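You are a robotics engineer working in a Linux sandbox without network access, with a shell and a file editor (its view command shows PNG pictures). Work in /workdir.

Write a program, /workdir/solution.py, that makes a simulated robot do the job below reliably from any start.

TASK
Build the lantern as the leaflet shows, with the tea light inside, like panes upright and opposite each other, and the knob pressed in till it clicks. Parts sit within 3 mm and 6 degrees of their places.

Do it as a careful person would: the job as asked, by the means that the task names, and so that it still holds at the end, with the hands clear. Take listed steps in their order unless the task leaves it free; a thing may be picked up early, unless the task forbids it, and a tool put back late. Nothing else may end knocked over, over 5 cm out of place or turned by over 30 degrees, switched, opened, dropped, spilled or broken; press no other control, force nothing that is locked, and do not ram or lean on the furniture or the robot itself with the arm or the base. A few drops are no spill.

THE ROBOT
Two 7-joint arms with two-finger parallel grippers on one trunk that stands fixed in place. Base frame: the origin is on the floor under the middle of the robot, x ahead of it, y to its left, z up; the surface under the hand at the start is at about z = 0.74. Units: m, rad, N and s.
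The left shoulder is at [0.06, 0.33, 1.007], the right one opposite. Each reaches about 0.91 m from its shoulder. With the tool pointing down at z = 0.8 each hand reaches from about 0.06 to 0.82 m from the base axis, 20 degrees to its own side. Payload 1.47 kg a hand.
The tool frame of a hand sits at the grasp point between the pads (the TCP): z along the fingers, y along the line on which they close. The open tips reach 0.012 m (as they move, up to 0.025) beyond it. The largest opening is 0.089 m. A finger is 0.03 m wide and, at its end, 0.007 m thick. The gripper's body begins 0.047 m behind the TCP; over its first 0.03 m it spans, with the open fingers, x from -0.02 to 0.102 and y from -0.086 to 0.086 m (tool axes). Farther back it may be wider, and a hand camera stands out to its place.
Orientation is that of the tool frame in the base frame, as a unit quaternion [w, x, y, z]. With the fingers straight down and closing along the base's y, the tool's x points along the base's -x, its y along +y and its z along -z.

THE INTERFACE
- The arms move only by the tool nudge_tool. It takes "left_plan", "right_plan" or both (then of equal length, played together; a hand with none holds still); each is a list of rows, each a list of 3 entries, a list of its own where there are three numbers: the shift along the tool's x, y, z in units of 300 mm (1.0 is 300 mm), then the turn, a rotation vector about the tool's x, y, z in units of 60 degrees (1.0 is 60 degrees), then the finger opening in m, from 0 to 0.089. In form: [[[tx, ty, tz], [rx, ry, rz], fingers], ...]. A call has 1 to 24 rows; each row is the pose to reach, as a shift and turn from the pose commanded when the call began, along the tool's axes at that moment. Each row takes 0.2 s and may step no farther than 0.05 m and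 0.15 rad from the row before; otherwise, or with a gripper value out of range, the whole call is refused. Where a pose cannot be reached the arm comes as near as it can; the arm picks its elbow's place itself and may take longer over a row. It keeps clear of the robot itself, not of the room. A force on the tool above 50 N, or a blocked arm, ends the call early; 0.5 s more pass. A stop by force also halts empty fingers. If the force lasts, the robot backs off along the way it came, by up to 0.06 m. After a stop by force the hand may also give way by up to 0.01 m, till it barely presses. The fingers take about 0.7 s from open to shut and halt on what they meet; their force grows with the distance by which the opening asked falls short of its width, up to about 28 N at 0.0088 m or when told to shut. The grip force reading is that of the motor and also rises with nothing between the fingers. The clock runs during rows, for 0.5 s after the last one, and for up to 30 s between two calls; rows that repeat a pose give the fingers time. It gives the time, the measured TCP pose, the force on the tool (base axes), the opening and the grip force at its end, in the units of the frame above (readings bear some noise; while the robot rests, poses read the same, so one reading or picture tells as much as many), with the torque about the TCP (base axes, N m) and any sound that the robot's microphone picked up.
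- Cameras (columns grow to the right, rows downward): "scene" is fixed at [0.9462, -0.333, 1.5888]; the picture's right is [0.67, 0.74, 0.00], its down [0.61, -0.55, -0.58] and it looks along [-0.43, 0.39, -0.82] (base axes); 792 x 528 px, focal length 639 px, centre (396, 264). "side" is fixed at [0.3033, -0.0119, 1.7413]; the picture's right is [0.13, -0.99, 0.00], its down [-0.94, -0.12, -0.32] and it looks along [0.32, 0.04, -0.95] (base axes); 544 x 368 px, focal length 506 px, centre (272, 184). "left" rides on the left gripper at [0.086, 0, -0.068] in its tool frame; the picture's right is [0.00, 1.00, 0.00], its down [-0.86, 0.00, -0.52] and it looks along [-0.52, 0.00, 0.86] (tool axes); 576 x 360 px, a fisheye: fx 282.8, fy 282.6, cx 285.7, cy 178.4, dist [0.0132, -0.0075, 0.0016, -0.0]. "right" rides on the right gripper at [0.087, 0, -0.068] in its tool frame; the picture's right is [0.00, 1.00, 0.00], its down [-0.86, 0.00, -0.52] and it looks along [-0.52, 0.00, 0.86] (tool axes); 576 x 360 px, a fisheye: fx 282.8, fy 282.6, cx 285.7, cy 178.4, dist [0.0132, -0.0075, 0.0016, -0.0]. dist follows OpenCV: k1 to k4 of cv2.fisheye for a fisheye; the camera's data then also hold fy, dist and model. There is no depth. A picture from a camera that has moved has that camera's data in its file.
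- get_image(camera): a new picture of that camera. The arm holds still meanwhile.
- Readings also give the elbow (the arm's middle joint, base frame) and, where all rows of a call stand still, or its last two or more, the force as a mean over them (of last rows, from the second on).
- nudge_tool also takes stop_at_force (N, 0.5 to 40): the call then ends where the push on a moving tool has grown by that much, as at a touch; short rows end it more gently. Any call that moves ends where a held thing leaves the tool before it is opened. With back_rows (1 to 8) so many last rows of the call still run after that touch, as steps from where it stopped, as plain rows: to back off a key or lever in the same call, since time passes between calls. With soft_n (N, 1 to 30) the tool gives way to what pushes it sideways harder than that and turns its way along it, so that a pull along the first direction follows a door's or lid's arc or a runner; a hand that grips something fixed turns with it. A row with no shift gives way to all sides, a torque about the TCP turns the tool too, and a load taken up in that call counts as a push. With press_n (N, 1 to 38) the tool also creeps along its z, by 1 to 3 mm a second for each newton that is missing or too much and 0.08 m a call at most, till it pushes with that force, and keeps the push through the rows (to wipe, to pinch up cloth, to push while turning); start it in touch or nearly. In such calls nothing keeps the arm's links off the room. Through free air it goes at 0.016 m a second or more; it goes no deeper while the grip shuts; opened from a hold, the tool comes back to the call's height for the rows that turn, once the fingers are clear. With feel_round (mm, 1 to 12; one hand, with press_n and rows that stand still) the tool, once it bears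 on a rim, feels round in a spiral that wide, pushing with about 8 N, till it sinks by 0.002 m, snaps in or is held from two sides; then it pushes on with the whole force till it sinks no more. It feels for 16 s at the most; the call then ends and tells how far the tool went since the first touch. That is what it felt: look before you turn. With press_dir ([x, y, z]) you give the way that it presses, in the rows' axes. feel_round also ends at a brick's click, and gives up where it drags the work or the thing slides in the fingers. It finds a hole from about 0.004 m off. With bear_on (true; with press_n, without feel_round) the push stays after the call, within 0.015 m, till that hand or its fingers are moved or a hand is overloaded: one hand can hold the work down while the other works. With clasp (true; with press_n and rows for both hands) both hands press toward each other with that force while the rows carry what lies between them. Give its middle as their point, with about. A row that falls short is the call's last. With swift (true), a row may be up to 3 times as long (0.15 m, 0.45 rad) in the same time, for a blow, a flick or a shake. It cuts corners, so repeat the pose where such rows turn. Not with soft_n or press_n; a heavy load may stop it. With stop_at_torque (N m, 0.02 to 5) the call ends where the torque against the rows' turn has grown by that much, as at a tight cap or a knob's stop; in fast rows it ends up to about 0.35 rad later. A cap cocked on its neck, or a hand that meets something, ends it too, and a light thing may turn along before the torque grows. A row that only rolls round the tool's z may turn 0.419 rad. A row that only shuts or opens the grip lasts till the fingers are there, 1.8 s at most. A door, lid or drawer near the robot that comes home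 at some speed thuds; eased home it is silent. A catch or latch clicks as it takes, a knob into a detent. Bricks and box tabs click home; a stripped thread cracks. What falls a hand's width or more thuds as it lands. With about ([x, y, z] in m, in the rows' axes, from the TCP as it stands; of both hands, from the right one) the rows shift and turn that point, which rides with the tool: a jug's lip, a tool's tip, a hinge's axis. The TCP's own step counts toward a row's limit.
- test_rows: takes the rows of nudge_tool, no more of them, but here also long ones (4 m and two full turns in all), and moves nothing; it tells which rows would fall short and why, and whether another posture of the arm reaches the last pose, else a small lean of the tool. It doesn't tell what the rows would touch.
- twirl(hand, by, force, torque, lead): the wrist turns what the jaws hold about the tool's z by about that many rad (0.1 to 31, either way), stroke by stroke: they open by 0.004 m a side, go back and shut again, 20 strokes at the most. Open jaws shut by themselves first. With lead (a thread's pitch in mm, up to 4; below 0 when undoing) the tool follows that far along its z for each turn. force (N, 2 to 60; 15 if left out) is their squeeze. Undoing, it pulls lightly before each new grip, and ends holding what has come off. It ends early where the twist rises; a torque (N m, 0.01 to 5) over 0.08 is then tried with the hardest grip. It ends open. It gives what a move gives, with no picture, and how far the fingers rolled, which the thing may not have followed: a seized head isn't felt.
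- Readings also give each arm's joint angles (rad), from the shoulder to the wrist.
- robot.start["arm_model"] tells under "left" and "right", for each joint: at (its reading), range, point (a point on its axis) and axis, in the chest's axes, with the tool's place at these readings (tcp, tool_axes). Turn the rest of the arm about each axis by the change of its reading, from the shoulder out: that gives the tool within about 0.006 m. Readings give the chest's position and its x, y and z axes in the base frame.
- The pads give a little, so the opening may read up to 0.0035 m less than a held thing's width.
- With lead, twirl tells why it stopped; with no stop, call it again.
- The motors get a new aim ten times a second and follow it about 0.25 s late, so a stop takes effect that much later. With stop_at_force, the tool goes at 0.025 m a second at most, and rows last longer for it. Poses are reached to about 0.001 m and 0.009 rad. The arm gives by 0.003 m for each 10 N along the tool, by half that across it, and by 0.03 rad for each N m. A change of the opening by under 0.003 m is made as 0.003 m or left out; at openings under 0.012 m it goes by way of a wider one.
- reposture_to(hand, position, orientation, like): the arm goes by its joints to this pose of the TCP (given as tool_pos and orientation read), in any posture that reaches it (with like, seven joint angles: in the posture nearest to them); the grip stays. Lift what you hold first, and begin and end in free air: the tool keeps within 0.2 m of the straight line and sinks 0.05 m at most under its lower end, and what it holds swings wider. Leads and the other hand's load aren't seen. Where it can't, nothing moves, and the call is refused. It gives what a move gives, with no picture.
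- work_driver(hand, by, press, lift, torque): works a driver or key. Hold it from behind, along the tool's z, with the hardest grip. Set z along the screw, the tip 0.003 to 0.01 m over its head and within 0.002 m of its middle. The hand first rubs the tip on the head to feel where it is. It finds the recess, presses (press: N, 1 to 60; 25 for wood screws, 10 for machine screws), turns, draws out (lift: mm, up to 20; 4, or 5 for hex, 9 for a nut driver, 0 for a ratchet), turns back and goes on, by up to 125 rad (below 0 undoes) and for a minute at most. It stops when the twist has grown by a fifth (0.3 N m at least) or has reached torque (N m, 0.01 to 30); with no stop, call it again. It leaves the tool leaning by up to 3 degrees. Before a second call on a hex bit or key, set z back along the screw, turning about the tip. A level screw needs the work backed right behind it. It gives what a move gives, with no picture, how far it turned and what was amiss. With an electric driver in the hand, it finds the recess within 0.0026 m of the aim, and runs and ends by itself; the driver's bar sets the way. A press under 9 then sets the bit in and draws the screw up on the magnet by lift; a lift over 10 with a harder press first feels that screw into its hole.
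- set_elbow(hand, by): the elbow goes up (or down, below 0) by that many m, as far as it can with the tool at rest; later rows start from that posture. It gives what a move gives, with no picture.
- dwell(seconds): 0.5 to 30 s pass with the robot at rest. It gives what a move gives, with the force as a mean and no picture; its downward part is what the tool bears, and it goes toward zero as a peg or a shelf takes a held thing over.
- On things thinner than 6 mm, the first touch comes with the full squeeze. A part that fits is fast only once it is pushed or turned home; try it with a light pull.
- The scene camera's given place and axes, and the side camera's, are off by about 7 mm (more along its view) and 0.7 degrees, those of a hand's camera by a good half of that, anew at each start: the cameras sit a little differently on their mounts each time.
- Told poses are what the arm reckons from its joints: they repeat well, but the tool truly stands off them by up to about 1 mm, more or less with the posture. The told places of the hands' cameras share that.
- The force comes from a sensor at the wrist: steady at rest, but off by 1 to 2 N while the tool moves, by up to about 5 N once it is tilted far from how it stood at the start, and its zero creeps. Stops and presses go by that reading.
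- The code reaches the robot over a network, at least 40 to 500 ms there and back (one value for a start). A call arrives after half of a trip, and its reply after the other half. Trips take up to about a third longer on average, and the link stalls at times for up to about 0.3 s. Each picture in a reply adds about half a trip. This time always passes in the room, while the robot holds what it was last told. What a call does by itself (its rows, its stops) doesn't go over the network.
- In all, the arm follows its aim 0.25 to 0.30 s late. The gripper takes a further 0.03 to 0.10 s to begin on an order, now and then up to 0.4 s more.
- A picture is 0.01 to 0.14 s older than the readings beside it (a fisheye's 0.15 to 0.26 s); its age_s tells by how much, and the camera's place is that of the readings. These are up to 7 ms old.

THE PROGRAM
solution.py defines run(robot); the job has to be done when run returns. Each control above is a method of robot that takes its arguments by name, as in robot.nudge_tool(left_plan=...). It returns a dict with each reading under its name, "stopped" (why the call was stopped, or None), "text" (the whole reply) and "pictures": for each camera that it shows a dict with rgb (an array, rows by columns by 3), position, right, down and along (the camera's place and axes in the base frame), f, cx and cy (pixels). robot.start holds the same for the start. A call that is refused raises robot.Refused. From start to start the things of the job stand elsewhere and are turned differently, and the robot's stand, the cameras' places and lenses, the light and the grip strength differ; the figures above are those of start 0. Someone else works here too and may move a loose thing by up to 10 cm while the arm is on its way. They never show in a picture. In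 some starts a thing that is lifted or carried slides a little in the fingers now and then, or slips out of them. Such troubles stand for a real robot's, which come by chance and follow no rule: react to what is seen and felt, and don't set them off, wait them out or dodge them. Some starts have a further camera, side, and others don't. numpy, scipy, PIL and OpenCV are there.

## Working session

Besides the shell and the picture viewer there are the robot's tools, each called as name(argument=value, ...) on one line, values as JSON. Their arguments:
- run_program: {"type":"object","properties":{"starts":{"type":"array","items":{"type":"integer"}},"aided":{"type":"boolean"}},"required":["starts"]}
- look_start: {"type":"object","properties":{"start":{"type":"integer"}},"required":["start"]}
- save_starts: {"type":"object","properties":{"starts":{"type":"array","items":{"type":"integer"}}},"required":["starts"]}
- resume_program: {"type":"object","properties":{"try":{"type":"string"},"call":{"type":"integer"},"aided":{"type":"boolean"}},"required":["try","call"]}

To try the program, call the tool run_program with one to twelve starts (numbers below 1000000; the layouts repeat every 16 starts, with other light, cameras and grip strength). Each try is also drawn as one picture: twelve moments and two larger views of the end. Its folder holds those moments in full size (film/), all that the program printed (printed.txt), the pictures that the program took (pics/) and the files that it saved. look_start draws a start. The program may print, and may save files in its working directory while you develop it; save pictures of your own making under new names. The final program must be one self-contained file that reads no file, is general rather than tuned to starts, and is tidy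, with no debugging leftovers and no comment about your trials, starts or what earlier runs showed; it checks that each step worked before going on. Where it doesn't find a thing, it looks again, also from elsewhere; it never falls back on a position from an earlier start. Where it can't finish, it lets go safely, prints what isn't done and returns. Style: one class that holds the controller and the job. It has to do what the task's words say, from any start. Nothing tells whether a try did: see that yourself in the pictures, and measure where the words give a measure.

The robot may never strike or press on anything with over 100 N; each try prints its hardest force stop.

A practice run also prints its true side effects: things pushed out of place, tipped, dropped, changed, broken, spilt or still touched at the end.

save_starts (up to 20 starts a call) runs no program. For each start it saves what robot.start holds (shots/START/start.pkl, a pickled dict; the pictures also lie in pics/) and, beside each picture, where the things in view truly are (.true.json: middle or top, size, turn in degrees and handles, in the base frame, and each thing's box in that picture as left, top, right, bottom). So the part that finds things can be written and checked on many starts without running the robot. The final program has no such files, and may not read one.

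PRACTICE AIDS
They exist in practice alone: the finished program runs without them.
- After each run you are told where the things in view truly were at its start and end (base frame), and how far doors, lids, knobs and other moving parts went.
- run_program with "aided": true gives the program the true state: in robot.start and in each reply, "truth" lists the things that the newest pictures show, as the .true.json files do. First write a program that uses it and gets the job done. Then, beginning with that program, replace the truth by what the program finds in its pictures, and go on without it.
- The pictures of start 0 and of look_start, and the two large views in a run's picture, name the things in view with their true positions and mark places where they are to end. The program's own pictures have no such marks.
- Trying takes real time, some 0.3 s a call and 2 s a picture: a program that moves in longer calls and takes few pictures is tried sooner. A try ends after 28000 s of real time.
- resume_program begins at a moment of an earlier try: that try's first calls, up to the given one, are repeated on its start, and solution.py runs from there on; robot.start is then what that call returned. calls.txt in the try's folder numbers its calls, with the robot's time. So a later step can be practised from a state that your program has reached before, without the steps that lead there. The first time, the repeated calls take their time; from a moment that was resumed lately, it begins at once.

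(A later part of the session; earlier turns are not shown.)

```bash
cd /workdir && cat src/50_class.py
```

```text
class LanternBuilder:
    """Drives the robot through the leaflet. A step that goes wrong raises RuntimeError and is begun afresh."""

    def __init__(self, robot):
        self.robot, self.reading = robot, robot.start
        self.arms = {hand: arm_of(robot.start, hand) for hand in HANDS}
        self.aim = {hand: self.tool(hand) for hand in HANDS}
        self.jaws = {hand: min(89.0, self.width(hand)) for hand in HANDS}
        self.mount = {hand: np.eye(4) for hand in HANDS}
        self.held, self.errand, self.dice = dict.fromkeys(HANDS), None, np.random.default_rng(0)
        self.things, self.base, self.focus = [], None, None
        self.calibrated = self.surveyed = self.settled = self.clicked = self.finished = False
        self.slots = [Record(kind=name, pose=where, part=None) for name, where in LEAFLET]
        self.setbacks = [0] * (len(self.slots) + 1)

    # ---- Readings and motion

    def tool(self, hand):
        result = pose(np.array(self.reading[hand + '_tool_pos']) * 1000)
        result[:3, :3] = Rotation.from_quat(np.roll(self.reading[hand + '_orientation'], -1)).as_matrix()
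        return result

    def width(self, hand):
        return self.reading[hand + '_width'] * 1000

    def joints(self, hand):
        return np.array(self.reading[hand + '_joint angles'])

    def note(self, hand, reading, goal):
        """Takes in the reply to a move. Returns whether the hand got to its goal."""
        self.reading = reading
        self.clicked |= 'snap' in reading['text'] or 'click' in reading['text']
        error = inv(goal) @ self.tool(hand)
        arrived = not reading['stopped'] and norm(error[:3, 3]) < 4 and norm(turn_of(error)) < 2.5
        self.aim[hand] = goal @ pose(error[:3, 3] / 2, turn_of(error) / 2) if arrived else self.tool(hand)
        for side, part in self.held.items():
            if part is not None:
                part.pose = self.tool(side) @ part.grip
                self.focus = part.pose[:2, 3]
                if self.width(side) < max(part.width - 6, part.width / 3):
                    self.held[side], self.things = None, self.scenery(part)
                    raise RuntimeError(f'the {part.kind} slipped out of the fingers')
        return arrived

    def follow(self, hand, way, **options):
        """Leads a hand through a list of poses. Returns whether it got to the last."""
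        for first in range(0, len(way), 24):
            rows = inv(self.aim[hand]) @ np.array(way[first:first + 24])
            plan = [[(row[:3, 3] / 300).tolist(), (turn_of(row) / 60).tolist(), self.jaws[hand] / 1000] for row in rows]
            reading = self.robot.nudge_tool(**{hand + '_plan': plan}, **options)
            if not self.note(hand, reading, self.aim[hand] @ rows[-1]):
                return False
        return True

    def line(self, start, goal, step):
        turn, shift = turn_of(inv(start) @ goal), (goal - start)[:3, 3]
        count = int(max(norm(shift) / step, norm(turn) / 6)) + 1
        return [pose(shift * share) @ start @ pose(turn=turn * share) for share in np.arange(1, count + 1) / count]

    def straight(self, hand, goal, step=15, **options):
        way = self.line(self.aim[hand], goal, step)
        return self.follow(hand, way + way[-1:] * (not options), **options)

    def set_jaws(self, hand, opening):
        self.jaws[hand] = float(opening)
        self.follow(hand, [self.aim[hand]] * 3)

    # ---- Keeping clear

    def scenery(self, without=None):
        return [thing for thing in self.things if thing is not without]

    def obstacles(self, hand, without=None):
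        other = other_hand(hand)
        return [thing for thing in self.scenery(without) if thing is not self.held[hand]] + gripper(
            self.tool(other), self.width(other))

    def clearance(self, hand, tool, opening):
        part = self.held[hand]
        load = [Record(shape=part.shape, pose=tool @ part.grip)] if part else []
        return gap_between(gripper(tool, self.width(hand) if part else opening) + load, self.obstacles(hand))

    def elbow_room(self, hand, joints, drop=0):
        """For rows of joint angles: the gap to the other arm, also when that has sunk by drop."""
        other = other_hand(hand)
        theirs = limbs(self.arms[other], self.joints(other)[None])[0]
        theirs, own = np.vstack([theirs - (0, 0, drop * share, 0) for share in (0, 0.5, 1)]), limbs(self.arms[hand], joints)[:, :, None]
        return (norm(own[..., :3] - theirs[:, :3], axis=-1) - own[..., 3] - theirs[:, 3]).min((1, 2))

    def route(self, hand, goal, berth):
        """The lowest way to a pose that gives all things a berth, as tool poses; None if there is none."""
        arm, start, now = self.arms[hand], self.tool(hand), self.joints(hand)
        ends = np.r_[solve(arm, goal[None]), solve_from(arm, goal[None], now[None])]
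        costs = np.nan_to_num(strain(ends) + 2 * abs(ends - now).max(1), nan=1e9)
        opening = max(self.width(hand), self.jaws[hand])
        tight = [(tool[:3, 3], self.clearance(hand, tool, opening) - 2) for tool in (start, goal)]
        spill = 25 + max(overreach(gripper(tool, opening)) for tool in (start, goal))
        room = min(5, self.elbow_room(hand, now[None])[0] - 5)

        def clear(tool):
            margin = min(berth, *[gap + 0.25 * norm(tool[:3, 3] - at) for at, gap in tight])
            return self.clearance(hand, tool, opening) >= margin and overreach(gripper(tool, opening)) < spill

        for aside, end in itertools.product((0, 120, 240), ends[np.argsort(costs)][np.sort(costs) < 1e9]):
            for level in min(start[2, 3], goal[2, 3]) + np.array([0, 20, 45, 75, 110, 160, 220, 290]):
                stops = [*self.climb(arm, start, now, level, aside), *self.climb(arm, goal, end, level, aside)[::-1]]
                if np.isnan(stops).any():
                    continue
                joints = np.vstack([np.linspace(a, b, int(abs(b - a).max() / 0.01) + 2) for a, b in zip(stops, stops[1:])])
                way = forward(arm, joints)[0]
                if self.elbow_room(hand, joints[::4]).min() > room and all(map(clear, thinned(way, 24, 6))):
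                    return thinned(way, 45, 8) + [goal, goal]
        return None

    def climb(self, arm, tool, joints, level, aside):
        """Postures that raise a pose to a level, move it aside towards the arm's own side and draw it into reach."""
        shoulder = arm.points[0]
        shift = np.array([0, np.clip(shoulder[1] - tool[1, 3], -aside, aside), max(0, level - tool[2, 3])])
        if not shift.any():
            return [joints]
        inward, count = unit((shoulder - tool[:3, 3]) * (1, 1, 0)), int(norm(shift) // 70) + 1
        trials = np.array([pose(inward * pull + shift * step / count) @ tool
                           for step in range(1, count + 1) for pull in range(0, 150, 15)])
        found = solve_from(arm, trials, np.tile(joints, (len(trials), 1))).reshape(count, -1, 7)
        return [joints, *[postures[np.isnan(postures[:, 0]).argmin()] for postures in found]]

    def reach(self, hand, goals):
        """Goes to the first of some poses that has a clear way. Returns whether it got to one."""
        for _ in range(3):
            way = next(filter(None, (self.route(hand, goal, berth) for berth in (25, 10, 4) for goal in goals)), None)
            if way is None or self.follow(hand, way):
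                return way is not None
            if self.reading['stopped']:
                raise RuntimeError(f'the {hand} hand was held up on its way')
        return False

    def travel(self, hand, goal):
        if not self.reach(hand, [goal]):
            raise RuntimeError(f'the {hand} hand has no clear way')

    def resting_pose(self, hand):
        side = 1 if hand == 'left' else -1
        return downward(180 + 60 * side, 0, (370, 540 * side, TABLE + 320))

    def park(self, hand):
        """Takes an empty hand out of the way; if the other one bars its way, that goes first."""
        for side in (hand, other_hand(hand), hand):
            if self.held[hand] is None and self.held[side] is None and not self.parked(hand):
                self.reach(side, [self.resting_pose(side)])

    def parked(self, hand):
        return norm((self.tool(hand) - self.resting_pose(hand))[:3, 3]) < 20

    def withdraw(self):
        """Frees the empty hands from whatever they are close to, and parks them."""
        for hand in HANDS:
            if self.held[hand] is None and self.clearance(hand, self.tool(hand), self.width(hand)) < 12:
                self.set_jaws(hand, min(89, self.width(hand) + 8))
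                self.straight(hand, raised(10) @ self.aim[hand] @ raised(-40), 8)
        for hand in HANDS:
            self.park(hand)

    def unfold(self, hand):
        """Takes an arm that is high above the table to its resting pose, with the elbow up and the wrist untwisted."""
        goal = self.resting_pose(hand)
        with contextlib.suppress(self.robot.Refused):
            self.note(hand, self.robot.reposture_to(
                hand=hand, position=(goal[:3, 3] / 1000).tolist(), like=solve(self.arms[hand], goal[None])[0].tolist(),
                orientation=np.roll(Rotation.from_matrix(goal[:3, :3]).as_quat(), 1).tolist()), goal)

    # ---- Looking

    def look(self, hand):
        picture = self.robot.get_image(camera=hand)['pictures'][hand]
        told = pose(np.array(picture['position']) * 1000)
        told[:3, :3] = Rotation.from_matrix(np.array([picture[k] for k in ('right', 'down', 'along')]).T).as_matrix()
        view = Record(hand=hand, told=told, pose=told @ self.mount[hand], lens=np.r_[picture['dist'][::-1], 1],
                      focal=np.array([picture['f'], picture['fy']]), centre=np.array([picture['cx'], picture['cy']]),
                      rig=[piece for side in HANDS for piece in gripper(self.tool(side), self.width(side), side != hand)])
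        read_colours(view, picture['rgb'])
        return view

    def vantages(self, hand, target, span, pitches=(12, 0, -14), views=(), subject=None, across=(0, 0, 0), floor=0, drop=0):
        """The best few tool poses from which the camera sees a point from about a range.

        It looks from other sides than the views did, and square to the direction across. The subject is in
        plain sight. The hand is no lower than floor, and leaves the other hand room to sink by drop.
        """
        tools = np.array([downward(yaw, pitch, target) @ pose((-86, 0, 68) - np.array([-0.42, 0, 0.91]) * span * factor)
                          for yaw in range(0, 360, 20) for pitch in pitches for factor in (1, 1.25)])
        postures, eyes = solve(self.arms[hand], tools), tools[:, :3] @ (86, 0, -68, 1)
        costs = strain(postures) + 9 * abs(postures - self.joints(hand)).max(1) + 40 * np.log(norm(eyes - target, axis=1))
        costs += 70 * (unit((eyes - target) * (1, 1, 0)) @ across) ** 2
        room = self.elbow_room(hand, np.nan_to_num(postures), drop)
        costs += np.where(room < 15, np.nan, 0.7 * np.maximum(0, 70 - room))
        for view in views:
            apart = np.degrees(np.arccos(np.clip(unit(eyes - target) @ unit(view.pose[:3, 3] - target), -1, 1)))
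            costs += 1.5 * np.maximum(0, 45 - apart)
        for k in np.flatnonzero(np.isfinite(costs)):
            if tools[k, 2, 3] < floor or self.clearance(hand, tools[k], 89) < 30 or overreach(gripper(tools[k], 89)) > 5:
                costs[k] = np.nan
            elif subject is not None:
                rays = moved(subject.pose, subject.shape.skin[:80]) - eyes[k]
                hidden = cast(self.obstacles(hand, subject), eyes[k], unit(rays))[0] < norm(rays, axis=1) - 2
                weights = np.exp(-norm(rays + eyes[k] - target, axis=1) / 30)
                costs[k] += 120 * hidden @ weights / weights.sum()
        return tools[np.argsort(costs)[:min(6, np.isfinite(costs).sum())]]

    def observe(self, hand, target, spans, views=(), **wishes):
        """The given views and new pictures of a point, from one range after another."""
        views, self.jaws[hand] = list(views), 89.0
        for span in spans:
            if self.reach(hand, self.vantages(hand, target, span, views=views, **wishes)):
                views.append(self.look(hand))
        return views

    def inspect(self, hand, thing, spans=(190, 190), views=()):
        across = thing.pose[:3, :3] @ (0.8 * thing.kind.endswith('pane'), 0, 0.8 * (thing.kind == 'post'))
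        return self.observe(hand, moved(thing.pose, thing.shape.middle), spans, views, subject=thing, across=across)

    def stretch(self, hand, point):
        return norm(point[..., :2] - self.arms[hand].points[0, :2], axis=-1)

    def free_hand(self, point):
        """The empty hand that is nearest to a point, with the other one out of its way."""
        hand = min(HANDS, key=lambda side: (self.held[side] is not None, self.stretch(side, point)))
        self.park(other_hand(hand))
        return hand

    def overview(self, places, spans):
        """Pictures of places on the table from high above."""
        targets = [np.array([x, y, TABLE]) for x, y in places]
        return [view for at in targets for view in self.observe(self.free_hand(at), at, spans, floor=TABLE + min(spans) - 130)]

    def new_thing(self, name, where, doubt):
        return Record(kind=name, shape=SHAPES[name], pose=where, doubt=doubt)

    def measure(self, thing, views, reaches=(5, 3, 2), doubt=None):
        """Refines a thing's pose. Returns how well it then agrees with the views, from 0 to 1."""
        views = [view for view in views if norm((view.pose - thing.pose)[:3, 3]) < 560]
        support = fit([thing], self.things, views, thing.doubt if doubt is None else doubt, reaches)
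        return support * min(1, filling(thing, self.scenery(thing), views)[0] / (0.4 if thing.kind == 'tea light' else 0.65))

    def overlaps(self, thing):
        points = moved(thing.pose, thing.shape.skin[:200])
        return any((distance(other.shape, moved(inv(other.pose), points)) < (3 if other.kind == thing.kind else -1)).mean() > 0.25
                   for other in self.things)

    def hunches(self, name):
        """Poses at which a thing would be in its slot, or in a row with or under the posts and panes found so far."""
        poses = [self.base.pose @ slot.pose for slot in self.open_slots() if self.base and slot.kind == name]
        for thing in self.things:
            upright = thing.pose[2, 2] > 0.99
            if upright and thing.kind == 'post' and name == 'post block':
                poses += [levelled(thing.pose, TABLE) @ yawed(turn) @ pose((shift, 0, 0))
                          for turn in (0, 90) for shift in range(-104, 105, 52)]
            if upright and thing.kind.endswith('pane') and name == 'pane block':
                poses += [levelled(thing.pose, TABLE) @ yawed(90, (0, shift, 0)) for shift in range(-75, 76, 50)]
            if upright and thing.kind.endswith('pane') and name.endswith('pane'):
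                poses += [levelled(thing.pose, TABLE + 5) @ pose((0, shift, 0)) for shift in range(-150, 151, 50)]
        return np.reshape(poses, (-1, 4, 4))

    def search(self, name, families, views, least):
        """Adds those things of a kind that show in the views. Each family holds likely poses and the doubt about them."""
        form, found = SHAPES[name], []
        for poses, doubt in families:
            for other in self.things:
                if other.kind in (name, 'frame', 'base') and len(poses):
                    middles = moved(inv(other.pose), poses[:, :3, :3] @ form.middle + poses[:, :3, 3])
                    poses = poses[distance(other.shape, middles) > (8 if other.kind == name or doubt != ANY_WAY else 0)]
            for where in best_poses(form, poses[:2500], views, self.missing(name) + 2, np.minimum(doubt, (2, 2, 2, 5, 5, 5))):
                thing = self.new_thing(name, where, doubt)
                found.append((self.measure(thing, views, (4, 2.5, 2)) - 0.06 * (doubt == ANY_WAY), thing))
        for agreement, thing in sorted(found, key=lambda entry: -entry[0]):
            if self.missing(name) > 0 and agreement > least and not self.overlaps(thing):
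                self.things.append(thing)

    def missing(self, name):
        return KINDS[name].count - sum(thing.kind == name for thing in self.things)

    def wanted(self):
        return [name for name, spec in KINDS.items() if spec.rests and self.missing(name) > 0]

    def take_stock(self, views):
        """Searches for all things that are not known: as they were laid out and, after a mishap, in any attitude."""
        known = list(self.things)
        space = carve(views, known, 200 if known else 132)
        for least in (0.3, 0.36, 0.45):
            for name in self.wanted():
                spec, lean = KINDS[name], 2 if name.endswith(' pane') or name == 'knob' else 0.3
                doubt = (3, 3, 0.5, lean, lean, 8)
                self.search(name, [(self.hunches(name), doubt)], views, least)
                if self.missing(name) > 0:
                    anyhow = [spec.fallen, [(turn, None) for turn, _ in spec.rests + spec.fallen], TUMBLED] * bool(known and spec.fallen)
                    self.search(name, [(propose(space, SHAPES[name], spec.rests), doubt)]
                                + [(propose(space, SHAPES[name], attitudes), ANY_WAY) for attitudes in anyhow], views, least)
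            for thing in [thing for thing in self.things if not among(thing, known)][::-1]:
                if self.measure(thing, views, (4, 2.5, 2)) < 0.45:
                    self.things = self.scenery(thing)
        for frame in self.loose('frame'):
            if abs(frame.pose[2, 3] - TABLE - 14) < 3 and not among(frame, known):
                self.things = [thing for thing in self.things if thing.kind != 'frame rest']
                self.things.append(self.new_thing('frame rest', raised(-14) @ frame.pose, None))

    def loose(self, name):
        return [thing for thing in self.things if thing.kind == name and not among(thing, self.lantern()[1:])]

    def confirm_loose(self, views):
        """Forgets the loose things that should show in the views and don't."""
        for thing in [thing for thing in self.things if thing.doubt and not among(thing, self.lantern() + list(self.held.values()))]:
            trial, others = Record(**vars(thing)), self.scenery(thing)
            if filling(thing, others, [view for view in views if norm((view.pose - thing.pose)[:3, 3]) < 480])[1] > 0.4:
                self.things = others
                if self.measure(trial, views) > 0.4:
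                    self.things.append(thing)
                    thing.pose = thing.pose if norm((trial.pose - thing.pose)[:3, 3]) < 2 else trial.pose

    def find_lantern(self, views):
        """Measures the lantern anew; if it has been moved, finds its base and takes the parts on it along."""
        group, before = self.lantern(), self.base.pose
        shown = filling(self.base, self.things, views)[1]
        if shown < 0.1 or fit(group, self.things, views, (3, 3, 0.3, 0.1, 0.1, 3)) > 0.45:
            return
        self.things = [thing for thing in self.things if not among(thing, group)]
        poses = propose(carve(views, self.things, 15), SHAPES['base'], KINDS['base'].rests)
        found = [before]
        for where in best_poses(SHAPES['base'], poses[norm((poses - before)[:, :3, 3], axis=1) < 140][:2500], views, 3, (3, 3, 0, 0, 0, 3)):
            found.append(min((where @ yawed(turn) for turn in QUARTERS), key=lambda trial: norm(turn_of(inv(before) @ trial))))
        self.things, marks = self.things + group, []
        for where in found:
            carry(group, where)
            marks.append((fit(group, self.things, views, (3, 3, 0.3, 0.1, 0.1, 3)), self.base.pose))
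        carry(group, max(marks, key=lambda mark: mark[0])[1])

    def survey(self):
        """Brings the list of things up to date: looks where it last worked, then over ever more of the table."""
        self.withdraw()
        sweeps = [([(x + self.dice.uniform(-15, 15), y) for y in (450, 250, 50, -300, -100)], (400, 400)) for x in (600, 440, 730)]
        views = []
        for places, spans in [([self.focus], (400, 330, 330, 330, 400))] * (self.focus is not None) + sweeps:
            views = views[-14:] + self.overview(places, spans)
            if not self.calibrated:
                self.calibrate(views)
            if self.base is not None:
                self.find_lantern(views)
                self.confirm_lantern(views)
            self.confirm_loose(views)
            self.take_stock(views)
            self.base = next((thing for thing in self.things if thing.kind == 'base'), None)
            if not self.wanted():
                break
        if self.base is None:
            raise RuntimeError('the base is not to be seen')
        self.surveyed = True

    def lantern(self):
        return [self.base] + [slot.part for slot in self.slots if slot.part is not None]

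    def calibrate(self, views):
        """Finds how each camera really sits on its hand, from pictures of the base."""
        space = carve(views, [], 15)
        poses = propose(space, SHAPES['base'], KINDS['base'].rests)[:2500]
        cells = ((poses[:, :3, 3] + (0, 0, 12) - space.low) / space.step).round().astype(int)
        solid = space.agreement[np.ravel_multi_index(cells.T, space.size, mode='clip'), LIGHT] > 0.4
        found = best_poses(SHAPES['base'], poses[solid], views, 3, (3, 3, 0, 0, 0, 3))
        if not found:
            raise RuntimeError('the base is not to be seen')
        base = self.new_thing('base', found[0], None)
        for hand in HANDS[::-1]:
            self.park(other_hand(hand))
            close = self.observe(hand, moved(base.pose, (0, 0, 14)), (300, 240, 280, 240, 240), floor=TABLE + 175)
            mount, far = np.eye(4), [view for view in views if view.hand == hand]
            if len(close) < 3 or fit([base], [], close, (8, 8, 0.3, 0.1, 0.1, 4), (14, 9, 5, 3, 2, 2), mount=mount) < 0.75:
                raise RuntimeError('the pictures of the base disagree')
            for view in far:
                view.pose = view.told @ mount
            fit([base], [], close + far, (8, 8, 0.3, 0.1, 0.1, 4), (8, 5, 3, 2, 2), mount=mount)
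            self.mount[hand] = mount
            views += close[::2]
        self.calibrated = True
```

```bash
cd /workdir && sed -n 1,290p src/60_job.py
```

```text
    # ---- Knowing the lantern

    def open_slots(self):
        """The empty slots of the leaflet's first unfinished step."""
        empty = [slot for slot in self.slots if slot.part is None]
        return [slot for slot in empty if slot.kind == empty[0].kind]

    def progress(self):
        return sum(slot.part is not None for slot in self.slots)

    def bearers(self, slot):
        under = {'red pane': 'post', 'green pane': 'post', 'frame': 'post', 'roof': 'frame', 'knob': 'roof'}.get(slot.kind)
        return [other for other in self.slots if other.kind == under and other.part and norm((other.pose - slot.pose)[:2, 3]) < 65]

    def seat(self, slot):
        """The pose for a slot, taken from the tops of the parts that it will touch."""
        bearers = self.bearers(slot)
        if not bearers:
            return self.base.pose @ slot.pose
        corners = np.array(slab(12, 12, *[bearers[0].part.shape.high[2]] * 2))
        nominal = np.vstack([moved(self.base.pose @ other.pose, corners) for other in bearers])
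        actual = np.vstack([moved(other.part.pose, corners) for other in bearers])
        a, b = ((points - points.mean(0)) @ (1, 1j, 0) for points in (nominal, actual))
        shift = pose(actual.mean(0) * (1, 1, 0)) @ yawed(np.angle(b @ a.conj(), deg=True)) @ pose(-nominal.mean(0) * (1, 1, 0))
        return shift @ self.base.pose @ slot.pose

    def sitting(self, part, slot):
        """A part's pose, turned as its slot has it, if it sits there; the knob may still want pressing. Else None."""
        spec, slack = KINDS[part.kind], 4.5 if part.kind == 'knob' else 1
        for flip, turn in itertools.product(spec.flips, spec.turns):
            where = part.pose @ flip @ yawed(turn)
            off = inv(self.base.pose @ slot.pose) @ where
            if (norm(off[:2, 3]) < 4.5 and abs(off[2, 3]) < 3.5 * slack
                    and norm(turn_of(off)[:2]) < 3.5 * slack and abs(turn_of(off)[2]) < 9):
                return where
        return None

    def admit(self, part, slot):
        """Counts a part to the lantern if it sits in a slot. A pane's edges are hidden, but the grooves tell its place."""
        where = self.sitting(part, slot)
        if where is not None:
            part.pose, slot.part = self.seat(slot) if part.kind.endswith('pane') else where, part
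        return where is not None

    def confirm_lantern(self, views):
        """Empties the slots of parts that have been upset. Those that others have shut in stay as they are."""
        filled = [slot for slot in self.slots if slot.part is not None]
        for slot in filled[-1:] if self.slots[-3].part else filled[1:]:
            trial, others = Record(**vars(slot.part)), self.scenery(slot.part)
            share, shown = filling(trial, others, views)
            if shown > 0.2 and share < 0.3:
                slot.part, self.things = None, others
            elif slot.kind == 'post' and fit([trial], others, views, (0.3, 0.3, 0.3, 3, 3, 0.5), (8, 4, 2), axes=trial.pose) > 0.55:
                if self.sitting(trial, slot) is None:
                    slot.part.pose, slot.part.doubt, slot.part = trial.pose, ANY_WAY, None

    # ---- Choosing grasps

    def effort(self, hand, tools, rise):
        """The cost of tool poses that the hand must also reach from above, and their postures; NaN out of reach."""
        _, first, index = np.unique(tools.reshape(-1, 16).round(2) + 0.0, axis=0, return_index=True, return_inverse=True)
        distinct, arm = tools.reshape(-1, 4, 4)[first], self.arms[hand]
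        low, high = np.full((2, len(first), 7), np.nan)
        upright = lean_of(distinct) < 103
        low[upright] = solve(arm, distinct[upright])
        reached = ~np.isnan(low[:, 0])
        if reached.any():
            high[reached] = solve_from(arm, raised(rise) @ distinct[reached], low[reached])
        costs = np.maximum(strain(low), strain(high)) + 0.3 * lean_of(distinct)
        return costs[index].reshape(tools.shape[:-2]), low[index].reshape(*tools.shape[:-2], 7)

    def crowding(self, part, tool, grasp, opening):
        """The cost of having the hand on a part, shut and open, among the other things."""
        obstacles, pieces = self.scenery(part), gripper(tool, opening)
        if gap_between(gripper(tool, grasp.width), [], 1) < 0.1 or gap_between(pieces, obstacles, 1) < 0.6:
            return np.inf
        gap = min(gap_between(gripper(tool @ raised(-back), opening), obstacles, 8) for back in (7, 22, 40))
        return 6 * (8 - gap) + 2 * overreach(pieces) if gap > 0.5 else np.inf

    def plan(self, part, errands):
        """The best hand, grasp and errand for a part, or None. Each errand has a goal and a cost."""
        spec, options = KINDS[part.kind], []
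        goals, tolls = np.array([errand.goal for errand in errands]), np.array([errand.cost for errand in errands])
        grasps = [Record(start=part.pose @ flip, **vars(grasp)) for flip in spec.flips for grasp in spec.grasps
                  if lean_of(part.pose @ flip @ grasp.tool) < 64]
        for hand in HANDS if grasps else ():
            pick, first = self.effort(hand, np.array([grasp.start @ grasp.tool for grasp in grasps]), 45)
            place, second = self.effort(hand, goals[:, None] @ np.array([grasp.tool for grasp in grasps]), spec.depth + 20)
            costs = pick + place + tolls[:, None] + [grasp.cost for grasp in grasps] + 1.5 * abs(first - second).max(2)
            costs += self.dice.uniform(0, 15 * self.setbacks[self.progress()], costs.shape)
            options += [(costs[g, k], hand, g, k) for g, k in np.argwhere(np.isfinite(costs))]
        best, at_pick = None, {}
        for cost, hand, g, k in sorted(options):
            if best is not None and cost >= best.cost:
                break
            grasp, tool = grasps[k], grasps[k].start @ grasps[k].tool
            if k not in at_pick:
                fits = part is self.base or gap_between(gripper(tool, grasp.opening), [part], 2) > 0.5
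                at_pick[k] = self.crowding(part, tool, grasp, grasp.opening) if fits else np.inf
            cost += at_pick[k]
            if cost < (best.cost if best else np.inf):
                cost += max(self.crowding(part, where @ grasp.tool, grasp, grasp.width + 9) for where in (goals[g], *errands[g].via))
            if cost < (best.cost if best else np.inf):
                best = Record(cost=cost, hand=hand, grasp=grasp, errand=errands[g])
        return best

    def errands_to(self, slots, turns):
        return [errand_to(raised(short) @ self.seat(slot) @ yawed(turn), short, slot, turn, short)
                for slot in slots for turn in turns for short in KINDS[slot.kind].shorts]

    def bare_spot(self, things):
        """A place on the table that is in easy reach and far from some things."""
        spots = np.array([(x, y) for x in range(430, 700, 15) for y in range(-420, 421, 15)])
        points = np.vstack([moved(thing.pose, thing.shape.skin[:120])[:, :2] for thing in things])
        room = np.minimum(norm(spots[:, None] - points, axis=2).min(1), 130)
        return spots[(room - 0.15 * norm(spots - (540, 0), axis=1)).argmax()]

    def detours(self, part, errands):
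        """Errands that lay a part on a bare stretch of the table, where it can be taken in a better way."""
        spot = self.bare_spot(self.scenery(part))
        attitudes = [(turn, height) for turn, height in table_attitudes(part.kind) if turn[2, 2] > -0.9]
        result = []
        for turn, height in attitudes[::len(attitudes) // 14 + 1]:
            goal = pose((*(spot - moved(turn, part.shape.middle)[:2]), height)) @ turn
            onward = self.plan(Record(**{**vars(part), 'pose': goal}), errands)
            cost = onward.cost if onward else 900 - 300 * turn[2, 2] + self.dice.uniform(0, 60)
            result += [errand_to(goal @ yawed(spin), cost) for spin in KINDS[part.kind].turns]
        return result

    def choose(self, part, slots):
        """How to put a part into one of some slots or, if no grasp allows that, where it can be grasped anew."""
        errands = self.errands_to(slots, KINDS[part.kind].turns)
        choice = self.plan(part, errands)
        if choice is None and part.kind == 'post':
            choice = self.plan(part, self.errands_to(slots, QUARTERS))
        return choice or self.plan(part, self.detours(part, errands))

    def nearest(self, part, shift=(0, 0, 0)):
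        """The gap between a part, when shifted, and the thing closest to it; and that thing."""
        points = moved(part.pose, part.shape.skin) + shift
        return min(((distance(thing.shape, moved(inv(thing.pose), points)).min(), thing) for thing in self.scenery(part)),
                   key=lambda entry: entry[0])

    def plan_shove(self, part):
        """The hand, the pose of its shut fingers beside a part and the stroke that push it towards more room; or None.

        Strokes run along the sides of the closest thing or away from them. A knob on its head is pushed over.
        """
        points, others, options = moved(part.pose, part.shape.skin), self.scenery(part), []
        crowd, (gap, wall) = np.vstack([moved(thing.pose, thing.shape.skin[:200]) for thing in others]), self.nearest(part)
        level = points[:, 2].min() + (21 if part.kind == 'knob' and part.pose[2, 2] < -0.9 else 2)
        for turn, length in itertools.product(range(0, 360, 45), (40, 70, 110, 160)):
            axes = levelled(wall.pose, 0) @ yawed(turn)
            stroke, local = length * axes[:3, 0], moved(inv(axes), points)
            if min(self.nearest(part, stroke * share)[0] for share in np.linspace(0, 1, 9)) > min(2, gap) - 1:
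                room = norm((crowd - points.mean(0) - stroke)[:, :2], axis=1) - 0.4 * (crowd[:, 2] - TABLE)
                stretch = min(self.stretch(hand, points.mean(0) + stroke) for hand in HANDS)
                cost = 0.3 * length - 3 * min(70, room.min()) + max(620, stretch) + 5 * max(0, 420 - points[0, 0] - stroke[0])
                for aside, yaw, pitch in itertools.product(range(-15, 16, 3), (90, 270), (0, -12, 12, -24, 24)):
                    tip = (local[:, 0].min() - 10, local[:, 1].mean() + aside, level + 15 * abs(np.radians(pitch)))
                    options.append((cost + 2 * abs(aside), axes @ downward(yaw, pitch, tip) @ raised(-finger_tip(0)), stroke))
        tools = np.reshape([[tool, pose(stroke) @ tool] for _, tool, stroke in options], (-1, 2, 4, 4))
        costs = np.array([self.effort(hand, tools, 45)[0].max(1) + [option[0] for option in options] for hand in HANDS if options])
        for side, k in sorted(np.argwhere(np.isfinite(costs)), key=lambda index: costs[tuple(index)]):
            _, tool, stroke = options[k]
            if all(gap_between(gripper(pose(shift) @ tool, 0), others, 2) > 1.2
                   for shift in (*np.linspace(0, stroke, 7), -30 * tool[:3, 2])):
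                return HANDS[side], tool, stroke
        return None

    def plan_slide(self):
        """Poses that lead the base into the clear and into easy reach of both hands; and the small parts in that way."""
        start, others = self.base.pose, self.scenery(self.base)
        moves = np.array([(0, 0, 0)] + [(x - start[0, 3], y - start[1, 3], yaw) for x in range(455, 680, 12)
                                        for y in range(-180, 181, 12) for yaw in (0, -14, 14, -28, 28)])
        ways = np.array([[pose((x, y, 0)) @ start @ yawed(yaw) for x, y, yaw in np.linspace(0, move, 6)] for move in moves])
        back = inv(ways)[..., :2, :]
        gaps = np.array([abs(back[..., :3] @ moved(thing.pose, thing.shape.skin[:120]).T + back[..., 3:]).max(2).min(2) - 60
                         for thing in others])
        crowding = 2 * np.maximum(0, 45 - gaps[..., -1]) + 1000 * (gaps.min(2) < np.minimum(10, gaps[..., 0] - 1))
        tolls = np.array([{'roof': 50, 'tea light': 50, 'knob': 90}.get(thing.kind, np.inf) for thing in others])
        stretch = np.maximum(*[self.stretch(hand, ways[:, -1, :3, 3]) for hand in HANDS])
        costs = (np.maximum(stretch, 600) + 2 * np.maximum(stretch, 655) + np.minimum(crowding, tolls[:, None]).sum(0)
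                 + 0.1 * norm(moves[:, :2], axis=1) + 0.2 * abs(moves[:, 2]))
        best = costs.argmin()
        if stretch[0] < 660 or costs[best] > costs[0] - 35:
            return None, []
        return ways[best], [thing for thing, wanted in zip(others, crowding[:, best] > tolls) if wanted]

    # ---- Taking

    def examine(self, part):
        """Measures a loose part from close by, and sees which way round it is. Returns the views."""
        self.focus = part.pose[:2, 3]
        hand = self.free_hand(self.focus)
        views = self.inspect(hand, part, (190,) * (4 if part.doubt == ANY_WAY else 2))
        if self.measure(part, views, (7, 4, 2, 2)) < 0.45:
            self.things = self.things if part is self.base else self.scenery(part)
            raise RuntimeError(f'the {part.kind} is not where it was seen')
        if part.kind.endswith('pane') and upside_down(part, self.things, views):
            part.pose = part.pose @ turned_over(104, (1, 0, 0))
        if part.kind == 'post':
            for _ in range(3):
                if groove_turn(part, self.things, views)[1] < 0.7:
                    views = self.inspect(hand, part, (190,), views)
                    self.measure(part, views)
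            part.pose = part.pose @ yawed(groove_turn(part, self.things, views)[0])
        part.pose = bedded(part)
        return views

    def take(self, part, choice, views):
        hand, grasp, part.pose = choice.hand, choice.grasp, choice.grasp.start
        self.park(other_hand(hand))
        self.set_jaws(hand, grasp.opening)
        self.travel(hand, part.pose @ grasp.tool @ raised(-40))
        view = self.look(hand)
        if self.measure(Record(**vars(part)), [view], (3, 2), (1, 1, 0.3, 0.3, 0.3, 1)) < 0.3:
            raise RuntimeError(f'the {part.kind} is not where it was seen')
        self.measure(part, views + [view], (3, 2), (1.5, 1.5, 0.5, 0.5, 0.5, 2))
        part.pose = bedded(part)
        goal = part.pose @ grasp.tool
        self.straight(hand, goal @ raised(-30))
        shut, spread = (gap_between(gripper(goal, opening), []) for opening in (grasp.width, grasp.opening))
        if shut < 1.4:
            self.straight(hand, goal, 3, stop_at_force=5)
            self.sink(hand, spread + 3, 3)
            self.straight(hand, raised(spread - shut + 0.3) @ self.aim[hand])
        else:
            self.straight(hand, goal, 3, stop_at_force=5)
        if norm((self.tool(hand) - goal)[:3, 3]) > 3:
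            raise RuntimeError(f'the fingers met something before the {part.kind}')
        self.set_jaws(hand, 0)
        if abs(self.width(hand) - grasp.width + 1) > 3.2 or self.width(hand) < 1:
            self.set_jaws(hand, grasp.opening)
            raise RuntimeError(f'the fingers did not close on the {part.kind}')
        off = inv(self.tool(hand)) @ part.pose @ grasp.tool
        part.grip = pose(off[:3, 3] * (1, 0, 1), turn_of(off) * (0, 1, 0)) @ inv(grasp.tool)
        part.origin, part.width, part.pose = part.pose, self.width(hand), self.tool(hand) @ part.grip
        self.held[hand], self.errand, self.clicked = part, choice.errand, False
        rise = next((rise for rise in range(35, 140, 10) if self.clearance(hand, raised(rise) @ goal, 0) > 12), 35)
        self.straight(hand, raised(1 if part is self.base else rise) @ self.aim[hand], 6)

    def shove(self, part, views):
        """Pushes a part away from what it lies against, if there is a way to. It then has to be found again."""
        gap, wall = self.nearest(part)
        if gap < 25 and wall.doubt and not among(wall, self.lantern()):
            self.measure(wall, views, (3, 2))
        choice = self.plan_shove(part)
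        if choice is not None:
            hand, tool, stroke = choice
            self.park(other_hand(hand))
            self.jaws[hand] = 0.0
            self.travel(hand, tool @ raised(-35))
            self.straight(hand, tool, 3, stop_at_force=5)
            self.sink(hand, 4, 3)
            self.straight(hand, raised(0.8) @ self.aim[hand])
            self.straight(hand, pose(stroke) @ self.aim[hand], 3, stop_at_force=6)
            self.straight(hand, pose(-4 * unit(stroke)) @ self.aim[hand] @ raised(-40), 5)
            self.things = self.scenery(part)

    def fetch(self, slots):
        """Takes up a part for one of some slots, unless it sits there already."""
        name = slots[0].kind
        if not self.loose(name):
            raise RuntimeError(f'no {name} is to be seen')
        part = min(self.loose(name), key=lambda thing: norm((thing.pose - self.base.pose)[:2, 3]) / (3 if thing.doubt == ANY_WAY else 1))
        views = self.examine(part)
        if any(self.admit(part, slot) for slot in slots):
            return
        choice = self.choose(part, slots)
        if choice is None:
            self.shove(part, views)
            raise RuntimeError(f'the {name} could not be grasped as it lay')
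        self.take(part, choice, views)

    def settle_base(self):
        """If the base should be slid elsewhere, takes up a part that is in its way, or else the base."""
        way, hindrances = self.plan_slide()
        choice, part = None, [*hindrances, self.base][0]
        if way is not None:
            views, errands = self.examine(part), [errand_to(way[-1], via=way[1:-1])]
            if hindrances:
                spot = self.bare_spot(self.scenery(part) + [self.new_thing('base', where, None) for where in way])
                errands = [errand_to(pose((*spot - part.pose[:2, 3], 0)) @ part.pose @ yawed(turn)) for turn in KINDS[part.kind].turns]
            choice = self.plan(part, errands)
        self.settled = choice is None
        if choice is not None:
            self.take(part, choice, views)
```

```bash
cd /workdir && sed -n 291,520p src/60_job.py; cat dev/wrap.py; cat build.sh; cat dev/exp_mini.py
```

```text
    # ---- Putting

    def watch(self, hand):
        """Brings the free hand to where its camera sees the foot of the held part from the side."""
        helper, part = other_hand(hand), self.held[hand]
        self.jaws[helper] = 89.0
        self.reach(helper, self.vantages(helper, part.pose[:3, 3], 285, (-26, -36, -46), subject=part,
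                                         drop=KINDS[part.kind].depth + 20, across=part.pose[:3, 0] if part.kind.endswith('pane')
                                         else np.cross(self.tool(hand)[:3, 1], (0, 0, 1))))

    def sight(self, hand):
        """Pictures from both hands. The lantern is measured in the first one; the second is made to agree with it."""
        own, side, group = self.look(hand), self.look(other_hand(hand)), self.lantern()
        carry(group, levelled(self.base.pose, TABLE))
        before = self.base.pose
        first = fit(group, self.things, [own], (2, 2, 0.7, 0.1, 0.1, 1.5), (6, 3, 2), axes=before)
        carry(group, self.base.pose if first > 0.3 else before)
        before = self.base.pose
        second = fit(group, self.things, [side], (3, 3, 1.5, 0.3, 0.3, 1.5), (8, 4, 2, 2), axes=before)
        carry(group + [side], before)
        if max(first, second) < 0.42:
            raise RuntimeError('the lantern is not where it was seen')
        return [own, side] if second > 0.35 and not self.parked(other_hand(hand)) else [own]

    def gauge(self, hand, slot):
        """Measures the parts that will bear the held one, and how that lies in the fingers: it may have slid or swung."""
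        views, part, tool = self.sight(hand), self.held[hand], self.tool(hand)
        for bearer in self.bearers(slot):
            fit([bearer.part], self.things, views, (0.5, 0.5, 0.1, 0.3, 0.3, 1), (3, 2), axes=bearer.part.pose)
        axes = tool @ pose((0, 0, 15), (0, np.degrees(np.arctan2(-tool[2, 0], -tool[2, 2])), 0))
        others, marks = self.scenery(part), []
        for slide, swing in itertools.product((0, 7, 14), (0, -9, 9)):
            trial = Record(**{**vars(part), 'pose': axes @ pose((0, 0, slide), (0, swing, 0)) @ inv(axes) @ part.pose})
            support = fit([trial], others, views, (1, 0.4, 5, 0.4, 2, 0.4), (10, 5, 2, 2), axes=axes)
            marks.append((support - 0.1 * bool(slide or swing), trial.pose))
            if marks[-1][0] > 0.62:
                break
        part.pose = max(marks, key=lambda mark: mark[0])[1]
        part.grip = inv(tool) @ part.pose

    def line_up(self, hand, goal):
        """Brings the held part's foot over a goal. The joints settle a little differently at each approach."""
        part, wish = self.held[hand], goal
        self.straight(hand, wish @ inv(part.grip), 5)
        for allowed in (0.35, 0.4, 0.45, 0.5, 0.6):
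            miss = (goal - part.pose)[:3, 3] * (1, 1, 0)
            if norm(miss) < allowed:
                break
            wish = pose(0.5 * miss) @ wish
            self.follow(hand, [raised(rise) @ wish @ inv(part.grip) for rise in (5, 5, 0, 0)])

    def sink(self, hand, depth, force):
        """Lowers the hand until it meets something, gently at both ends of the way."""
        drops = [0.0]
        while drops[-1] < depth:
            drops.append(drops[-1] + (5 if 12 < drops[-1] < depth - 18 else 1.3))
        self.follow(hand, [raised(-drop) @ self.aim[hand] for drop in drops[1:]], stop_at_force=force)

    def press(self, hand, forces, over):
        """Pushes down with one force after another until the knob clicks, keeping the hand over a pose; then eases off."""
        for force in [*forces, 2]:
            if force == 2 or not self.clicked:
                back = pose((over - self.tool(hand))[:3, 3] * (1, 1, 0))
                self.follow(hand, [back @ self.aim[hand]] * 6, press_n=force, press_dir=(-self.aim[hand][2, :3]).tolist())

    def stick_knob(self, hand, slot):
        """Presses the held knob down, ever harder, until it will stand by itself. Returns whether its peg is in the hole."""
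        knob, roof = self.held[hand], self.bearers(slot)[0].part
        self.sink(hand, 11, 3)
        start = self.tool(hand)
        for force in (11, 14, 17, 20, 23):
            self.press(hand, (force - 5, force), start)
            self.gauge(hand, slot)
            *aside, height = (inv(roof.pose @ raised(roof.shape.high[2])) @ knob.pose)[:3, 3]
            print('knob', force, np.round(aside, 1), round(height, 1))
            if self.clicked or height < 3.6 or norm(aside) + height > 7:
                break
        return self.clicked or norm(aside) + height < 7

    def insert(self, hand, errand, goal):
        """Lowers the held part from just over its seat. Returns whether it went in."""
        part, depth = self.held[hand], KINDS[errand.slot.kind].depth
        if part.kind == 'knob':
            return self.stick_knob(hand, errand.slot)
        self.sink(hand, depth + 3 - (errand.short or -6), 4 if errand.short else 8)
        print('height', round((part.pose - goal)[2, 3] - errand.short, 1))
        return (part.pose - goal)[2, 3] - errand.short < min(4.5, 0.55 * depth)

    def release(self, hand):
        part, self.held[hand] = self.held[hand], None
        self.set_jaws(hand, min(89, part.width + 10))
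        self.straight(hand, self.aim[hand] @ raised(-40), 8)

    def put(self, hand, errand):
        """Puts the held part into its slot and checks that it sits there."""
        part, slot = self.held[hand], errand.slot
        spec = KINDS[part.kind]
        self.travel(hand, raised(spec.depth + 20) @ self.seat(slot) @ yawed(errand.turn) @ inv(part.grip))
        self.watch(hand)
        for trial in TRIALS:
            self.gauge(hand, slot)
            goal, aside = self.seat(slot) @ yawed(errand.turn), unit(self.tool(hand)[:3, 1] * (1, 1, 0))
            shift = spec.play * (trial[0] * np.cross(aside, (0, 0, 1)) + trial[1] * aside)
            self.line_up(hand, pose(shift) @ raised(spec.depth + 3) @ goal)
            if self.insert(hand, errand, goal):
                break
            self.straight(hand, raised(max(5, spec.depth + 6 - (part.pose - goal)[2, 3])) @ self.aim[hand], 8)
        else:
            raise RuntimeError(f'the {part.kind} does not go in')
        part.pose, part.doubt = part.pose if part.kind == 'knob' else goal, ANY_WAY
        self.release(hand)
        views = self.sight(hand)
        agreement = self.measure(part, views, (5, 3, 2), (0.5, 0.5, 2, 0.7, 0.7, 1))
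        print('placed', part.kind, round(agreement, 2), (inv(self.base.pose @ slot.pose) @ part.pose)[:3, 3].round(1))
        if agreement > 0.35 and self.admit(part, slot):
            self.confirm_lantern(views)

    def set_down(self, hand, goal):
        """Puts the held part on the table or back where it was taken from."""
        part = self.held[hand]
        if part is self.base:
            return self.slide_base(hand, goal)
        self.travel(hand, raised(28) @ goal @ inv(part.grip))
        for trial in TRIALS[:6]:
            self.line_up(hand, pose((*trial, 0)) @ raised(22) @ goal)
            self.sink(hand, 28, 4)
            if (part.pose - goal)[2, 3] < 6:
                break
        self.release(hand)
        part.doubt = ANY_WAY

    def slide_base(self, hand, goal):
        """Leads the base along the table: its rim gives too little hold to carry it over other things."""
        self.straight(hand, raised(1) @ goal @ inv(self.base.grip), 4, stop_at_force=6)
        self.release(hand)
        self.examine(self.base)

    def press_knob(self):
        """Presses on the knob with the shut fingers, ever harder, until it clicks."""
        knob = self.slots[-1].part
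        over = moved(knob.pose, (0, 0, knob.shape.high[2] + finger_tip(0) + 12))
        tools = np.array([downward(yaw, 0, over) for yaw in range(0, 360, 20)])
        costs = np.nan_to_num([self.effort(hand, tools, 20)[0] for hand in HANDS], nan=1e9)
        side, k = np.unravel_index(costs.argmin(), costs.shape)
        hand = HANDS[side]
        self.park(other_hand(hand))
        self.jaws[hand] = 0.0
        self.travel(hand, tools[k])
        self.sight(hand)
        self.straight(hand, pose((moved(knob.pose, (0, 0, knob.shape.high[2])) - over) * (1, 1, 0)) @ tools[k])
        self.sink(hand, 19, 3)
        if self.reading['stopped']:
            self.press(hand, (9, 15, 21, 27, 33, 38), self.tool(hand))
        self.straight(hand, raised(40) @ self.aim[hand], 8)
        if not self.clicked:
            raise RuntimeError('the knob has not clicked')

    # ---- The job

    def advance(self):
        """Does the next thing that is needed."""
        holder, slots = next((hand for hand in HANDS if self.held[hand]), None), self.open_slots()
        if not self.surveyed:
            self.survey()
        elif holder and self.errand.slot is None:
            self.set_down(holder, self.errand.goal)
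        elif holder and among(self.errand.slot, slots):
            self.put(holder, self.errand)
        elif holder:
            self.set_down(holder, self.held[holder].origin)
        elif not self.settled:
            self.settle_base()
        elif slots:
            self.fetch(slots)
        elif not self.clicked:
            self.press_knob()
        else:
            self.check()

    def check(self):
        """Looks the finished lantern over from a few sides."""
        middle = moved(self.base.pose, (0, 0, 130))
        views = self.observe(self.free_hand(middle), middle, (260, 260, 260), pitches=(0, -14, -28))
        self.find_lantern(views)
        self.confirm_lantern(views)
        self.finished = not self.open_slots()

    def stand_back(self):
        """Puts down what is held and takes both hands away."""
        for hand in HANDS:
            try:
                if self.held[hand]:
                    self.set_down(hand, self.held[hand].origin)
                self.withdraw()
            except (RuntimeError, self.robot.Refused) as trouble:
                print(f'While standing back: {trouble}.')

    def build(self):
        for hand in HANDS:
            self.unfold(hand)
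        for _ in range(100):
            done = self.progress()
            if self.finished or self.setbacks[done] > 9:
                break
            try:
                self.advance()
            except (RuntimeError, self.robot.Refused) as trouble:
                print(f'Setback: {trouble}.')
                self.setbacks[done] += 1
                self.surveyed = False
                for part in filter(None, self.held.values()):
                    if self.setbacks[done] % 2 == 0:
                        self.errand = errand_to(part.origin)
        self.stand_back()
        undone = [slot.kind for slot in self.slots if slot.part is None] + ['click of the knob'] * (not self.clicked)
        print(f"Not done: {', '.join(undone)}." if undone else 'The lantern is built.')


def run(robot):
    LanternBuilder(robot).build()

# ---------------- dev wrapper
import pickle as _pk, time as _tm, builtins as _bi, traceback as _tb
LOG=open('log.txt','w',buffering=1)
np.set_printoptions(precision=2,suppress=True,linewidth=220)
_T=[]
_NM={'base':'lantern base','post':'grooved post','tea light':'battery tea light','red pane':'red star pane','green pane':'green tree pane','frame':'top frame','roof':'lantern roof','knob':'brass knob'}
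def _err(t):
    mid=moved(t.pose,t.shape.middle); c=[x for x in _T if x['name']==_NM.get(t.kind,t.kind)]
    if not c: return ''
    x=min(c,key=lambda x:norm(np.array(x['centre'])*1000-mid)); yaw=np.degrees(np.arctan2(t.pose[1,0],t.pose[0,0])); per=360 if t.kind=='post' else 90
    return f" ERR {mid-np.array(x['centre'])*1000} yaw {(yaw-x['yaw']+per/2)%per-per/2:.1f} tilt {np.degrees(np.arccos(min(1,t.pose[2,2]))):.1f}/{x.get('tilt')}"
class _Rec:
    def __init__(s,r): s._r=r; s.start=r.start; s.Refused=r.Refused; s.n=0; s.f=open('calls.pkl','wb'); s.t=r.start['t']; s._dump(('start',{},r.start))
    def _dump(s,x): _pk.dump(x,s.f); s.f.flush()
    def __getattr__(s,name):
        fn=getattr(s._r,name)
        def call(**kw):
            s.n+=1
            try: r=fn(**kw)
            except s.Refused as e:
                s._dump((name,kw,str(e))); print(f'#{s.n} {name} REFUSED {e}',file=LOG); raise
            s._dump((name,kw,r)); s.t=r.get('t',s.t)
            if name=='get_image' and r.get('truth'): _T[:]=r['truth']
            h=kw.get('hand') or kw.get('camera') or ('left' if 'left_plan' in kw else 'right')
            if name=='get_image': print(f'#{s.n} pic {h}',file=LOG)
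            else:
                ex=[l for l in r['text'].split('\n') if not l.startswith(('left_','right_','t:','chest','stopped','left joints allow','right joints allow'))]
                print(f"#{s.n} t={s.t} {name} {h} n={len(kw.get(h+'_plan',[]))} {({k:v for k,v in kw.items() if k not in('left_plan','right_plan','hand','position','orientation','like')})} p={np.array(r[h+'_tool_pos'])*1000} w={r[h+'_width']*1000:.1f} F={r[h+'_wrist_force']} {str(r['stopped'])[:90] if r['stopped'] else ''} {ex if ex else ''}",file=LOG)
            return r
        return call
_fit=fit
_FITS=open('fits.pkl','wb'); _REC=[]
def fit(group,scenery,views,spread,*a,**k):
    before=[t.pose.copy() for t in group]; vp=[v.pose.copy() for v in views]
    p=group[0].pose.copy(); q=_fit(group,scenery,views,spread,*a,**k); d=group[0].pose
    _pk.dump(dict(kinds=[t.kind for t in group],before=before,after=[t.pose.copy() for t in group],views=[(v.n,p) for v,p in zip(views,vp)],scenery=[(t.kind,t.pose.copy()) for t in scenery if not any(t is g for g in group)],spread=spread,a=a,k=k,q=q,n=_REC[0].n),_FITS); _FITS.flush()
    if spread[0]>2e-3: print(f"      fit {group[0].kind}{'+' if len(group)>1 else ''} v={len(views)} q={q:.2f} at {d[:3,3]} moved {(d-p)[:3,3]} turned {turn_of(d@inv(p))}"+_err(group[0]),file=LOG)
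    return q
def print(*a,file=None,**k):
    if file is None: _bi.print(*a,**k)
    _bi.print(*a,file=LOG,**k)
def _trace(name):
    f=getattr(LanternBuilder,name,None)
    if f is None: return
    def g(self,*a,**k):
        t=_tm.process_time(); print(f"> {name} {[getattr(x,'kind',x) for x in [y[0] if isinstance(y,list) and y and name=='fetch' else getattr(y,'slot',y) for y in a] if isinstance(x,str) or hasattr(x,'kind')]}",file=LOG)
        r=f(self,*a,**k)
        print(f"< {name} {_tm.process_time()-t:.1f}s {r if isinstance(r,(float,bool,np.floating)) else (r.hand,round(r.cost),r.grasp.width,getattr(r.errand,'turn',0),getattr(r.errand,'short',0),round(float(lean_of(r.grasp.start@r.grasp.tool))),round(float(lean_of(r.errand.goal@r.grasp.tool)))) if name=='plan' and r else [(t.kind,t.pose[:3,3].round().tolist()) for t in self.things] if name=='take_stock' else ''}",file=LOG); return r
    setattr(LanternBuilder,name,g)
for _n in 'shove take put plan survey calibrate take_stock press_knob examine settle_base fetch set_down check detours find_lantern'.split(): _trace(_n)
_look=LanternBuilder.look
def _lk(self,hand):
    v=_look(self,hand); v.n=_REC[0].n; return v
LanternBuilder.look=_lk
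_run=run
def run(robot):
    t=_tm.time(); r=_Rec(robot); _REC.append(r); _run(r); print('real',round(_tm.time()-t),'cpu',round(_tm.process_time()))
def _snap(name):
    f=getattr(LanternBuilder,name,None)
    if f is None: return
    def g(self,*a,**k):
        n=_REC[0].n; _pk.dump({k_:v for k_,v in vars(self).items() if k_!='robot'},open(f'state_{n}.pkl','wb')); print(f'= state {n}',file=LOG)
        return f(self,*a,**k)
    setattr(LanternBuilder,name,g)
for _n in ('fetch','press_knob'): _snap(_n)
def _resumed(robot,run_,n):
    b=LanternBuilder.__new__(LanternBuilder); b.__dict__.update(_pk.load(open(f'/workdir/runs/{run_}/state_{n}.pkl','rb'))); b.robot=robot; robot.n=n; _B.append(b)
    b.__dict__.setdefault('setbacks',[0]*13)
    for t in b.things: t.shape=SHAPES[t.kind]; t.doubt=ANY_WAY if t.doubt==ANY_WAY else t.doubt
    return b
_init=LanternBuilder.__init__; _B=[]
def _ini(self,robot): _init(self,robot); _B.append(self)
LanternBuilder.__init__=_ini
_run2=run
def run(robot):
    try: _run2(robot)
    except Exception as e:
        print('CRASH',repr(e),[f'{f.name}:{f.lineno}' for f in _tb.extract_tb(e.__traceback__) if f.name not in('g','run')])
    finally:
        if _B: _pk.dump({k_:v for k_,v in vars(_B[-1]).items() if k_!='robot'},open('state_end.pkl','wb'))
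#!/bin/bash
# build.sh [experiment.py] : dev build with logging; build.sh final : clean build
cd /workdir
if [ "$1" = final ]; then cat src/[0-9]*.py > solution.py; else cat src/[0-9]*.py $1 dev/wrap.py > solution.py; fi
python -c "import ast;ast.parse(open('solution.py').read())"

LEAFLET[:]=[('frame', raised(14)), ('roof', raised(21)), ('knob', raised(55))]
LanternBuilder.confirm_lantern=lambda self,views:None
LanternBuilder.check=lambda self:setattr(self,'finished',True)
```

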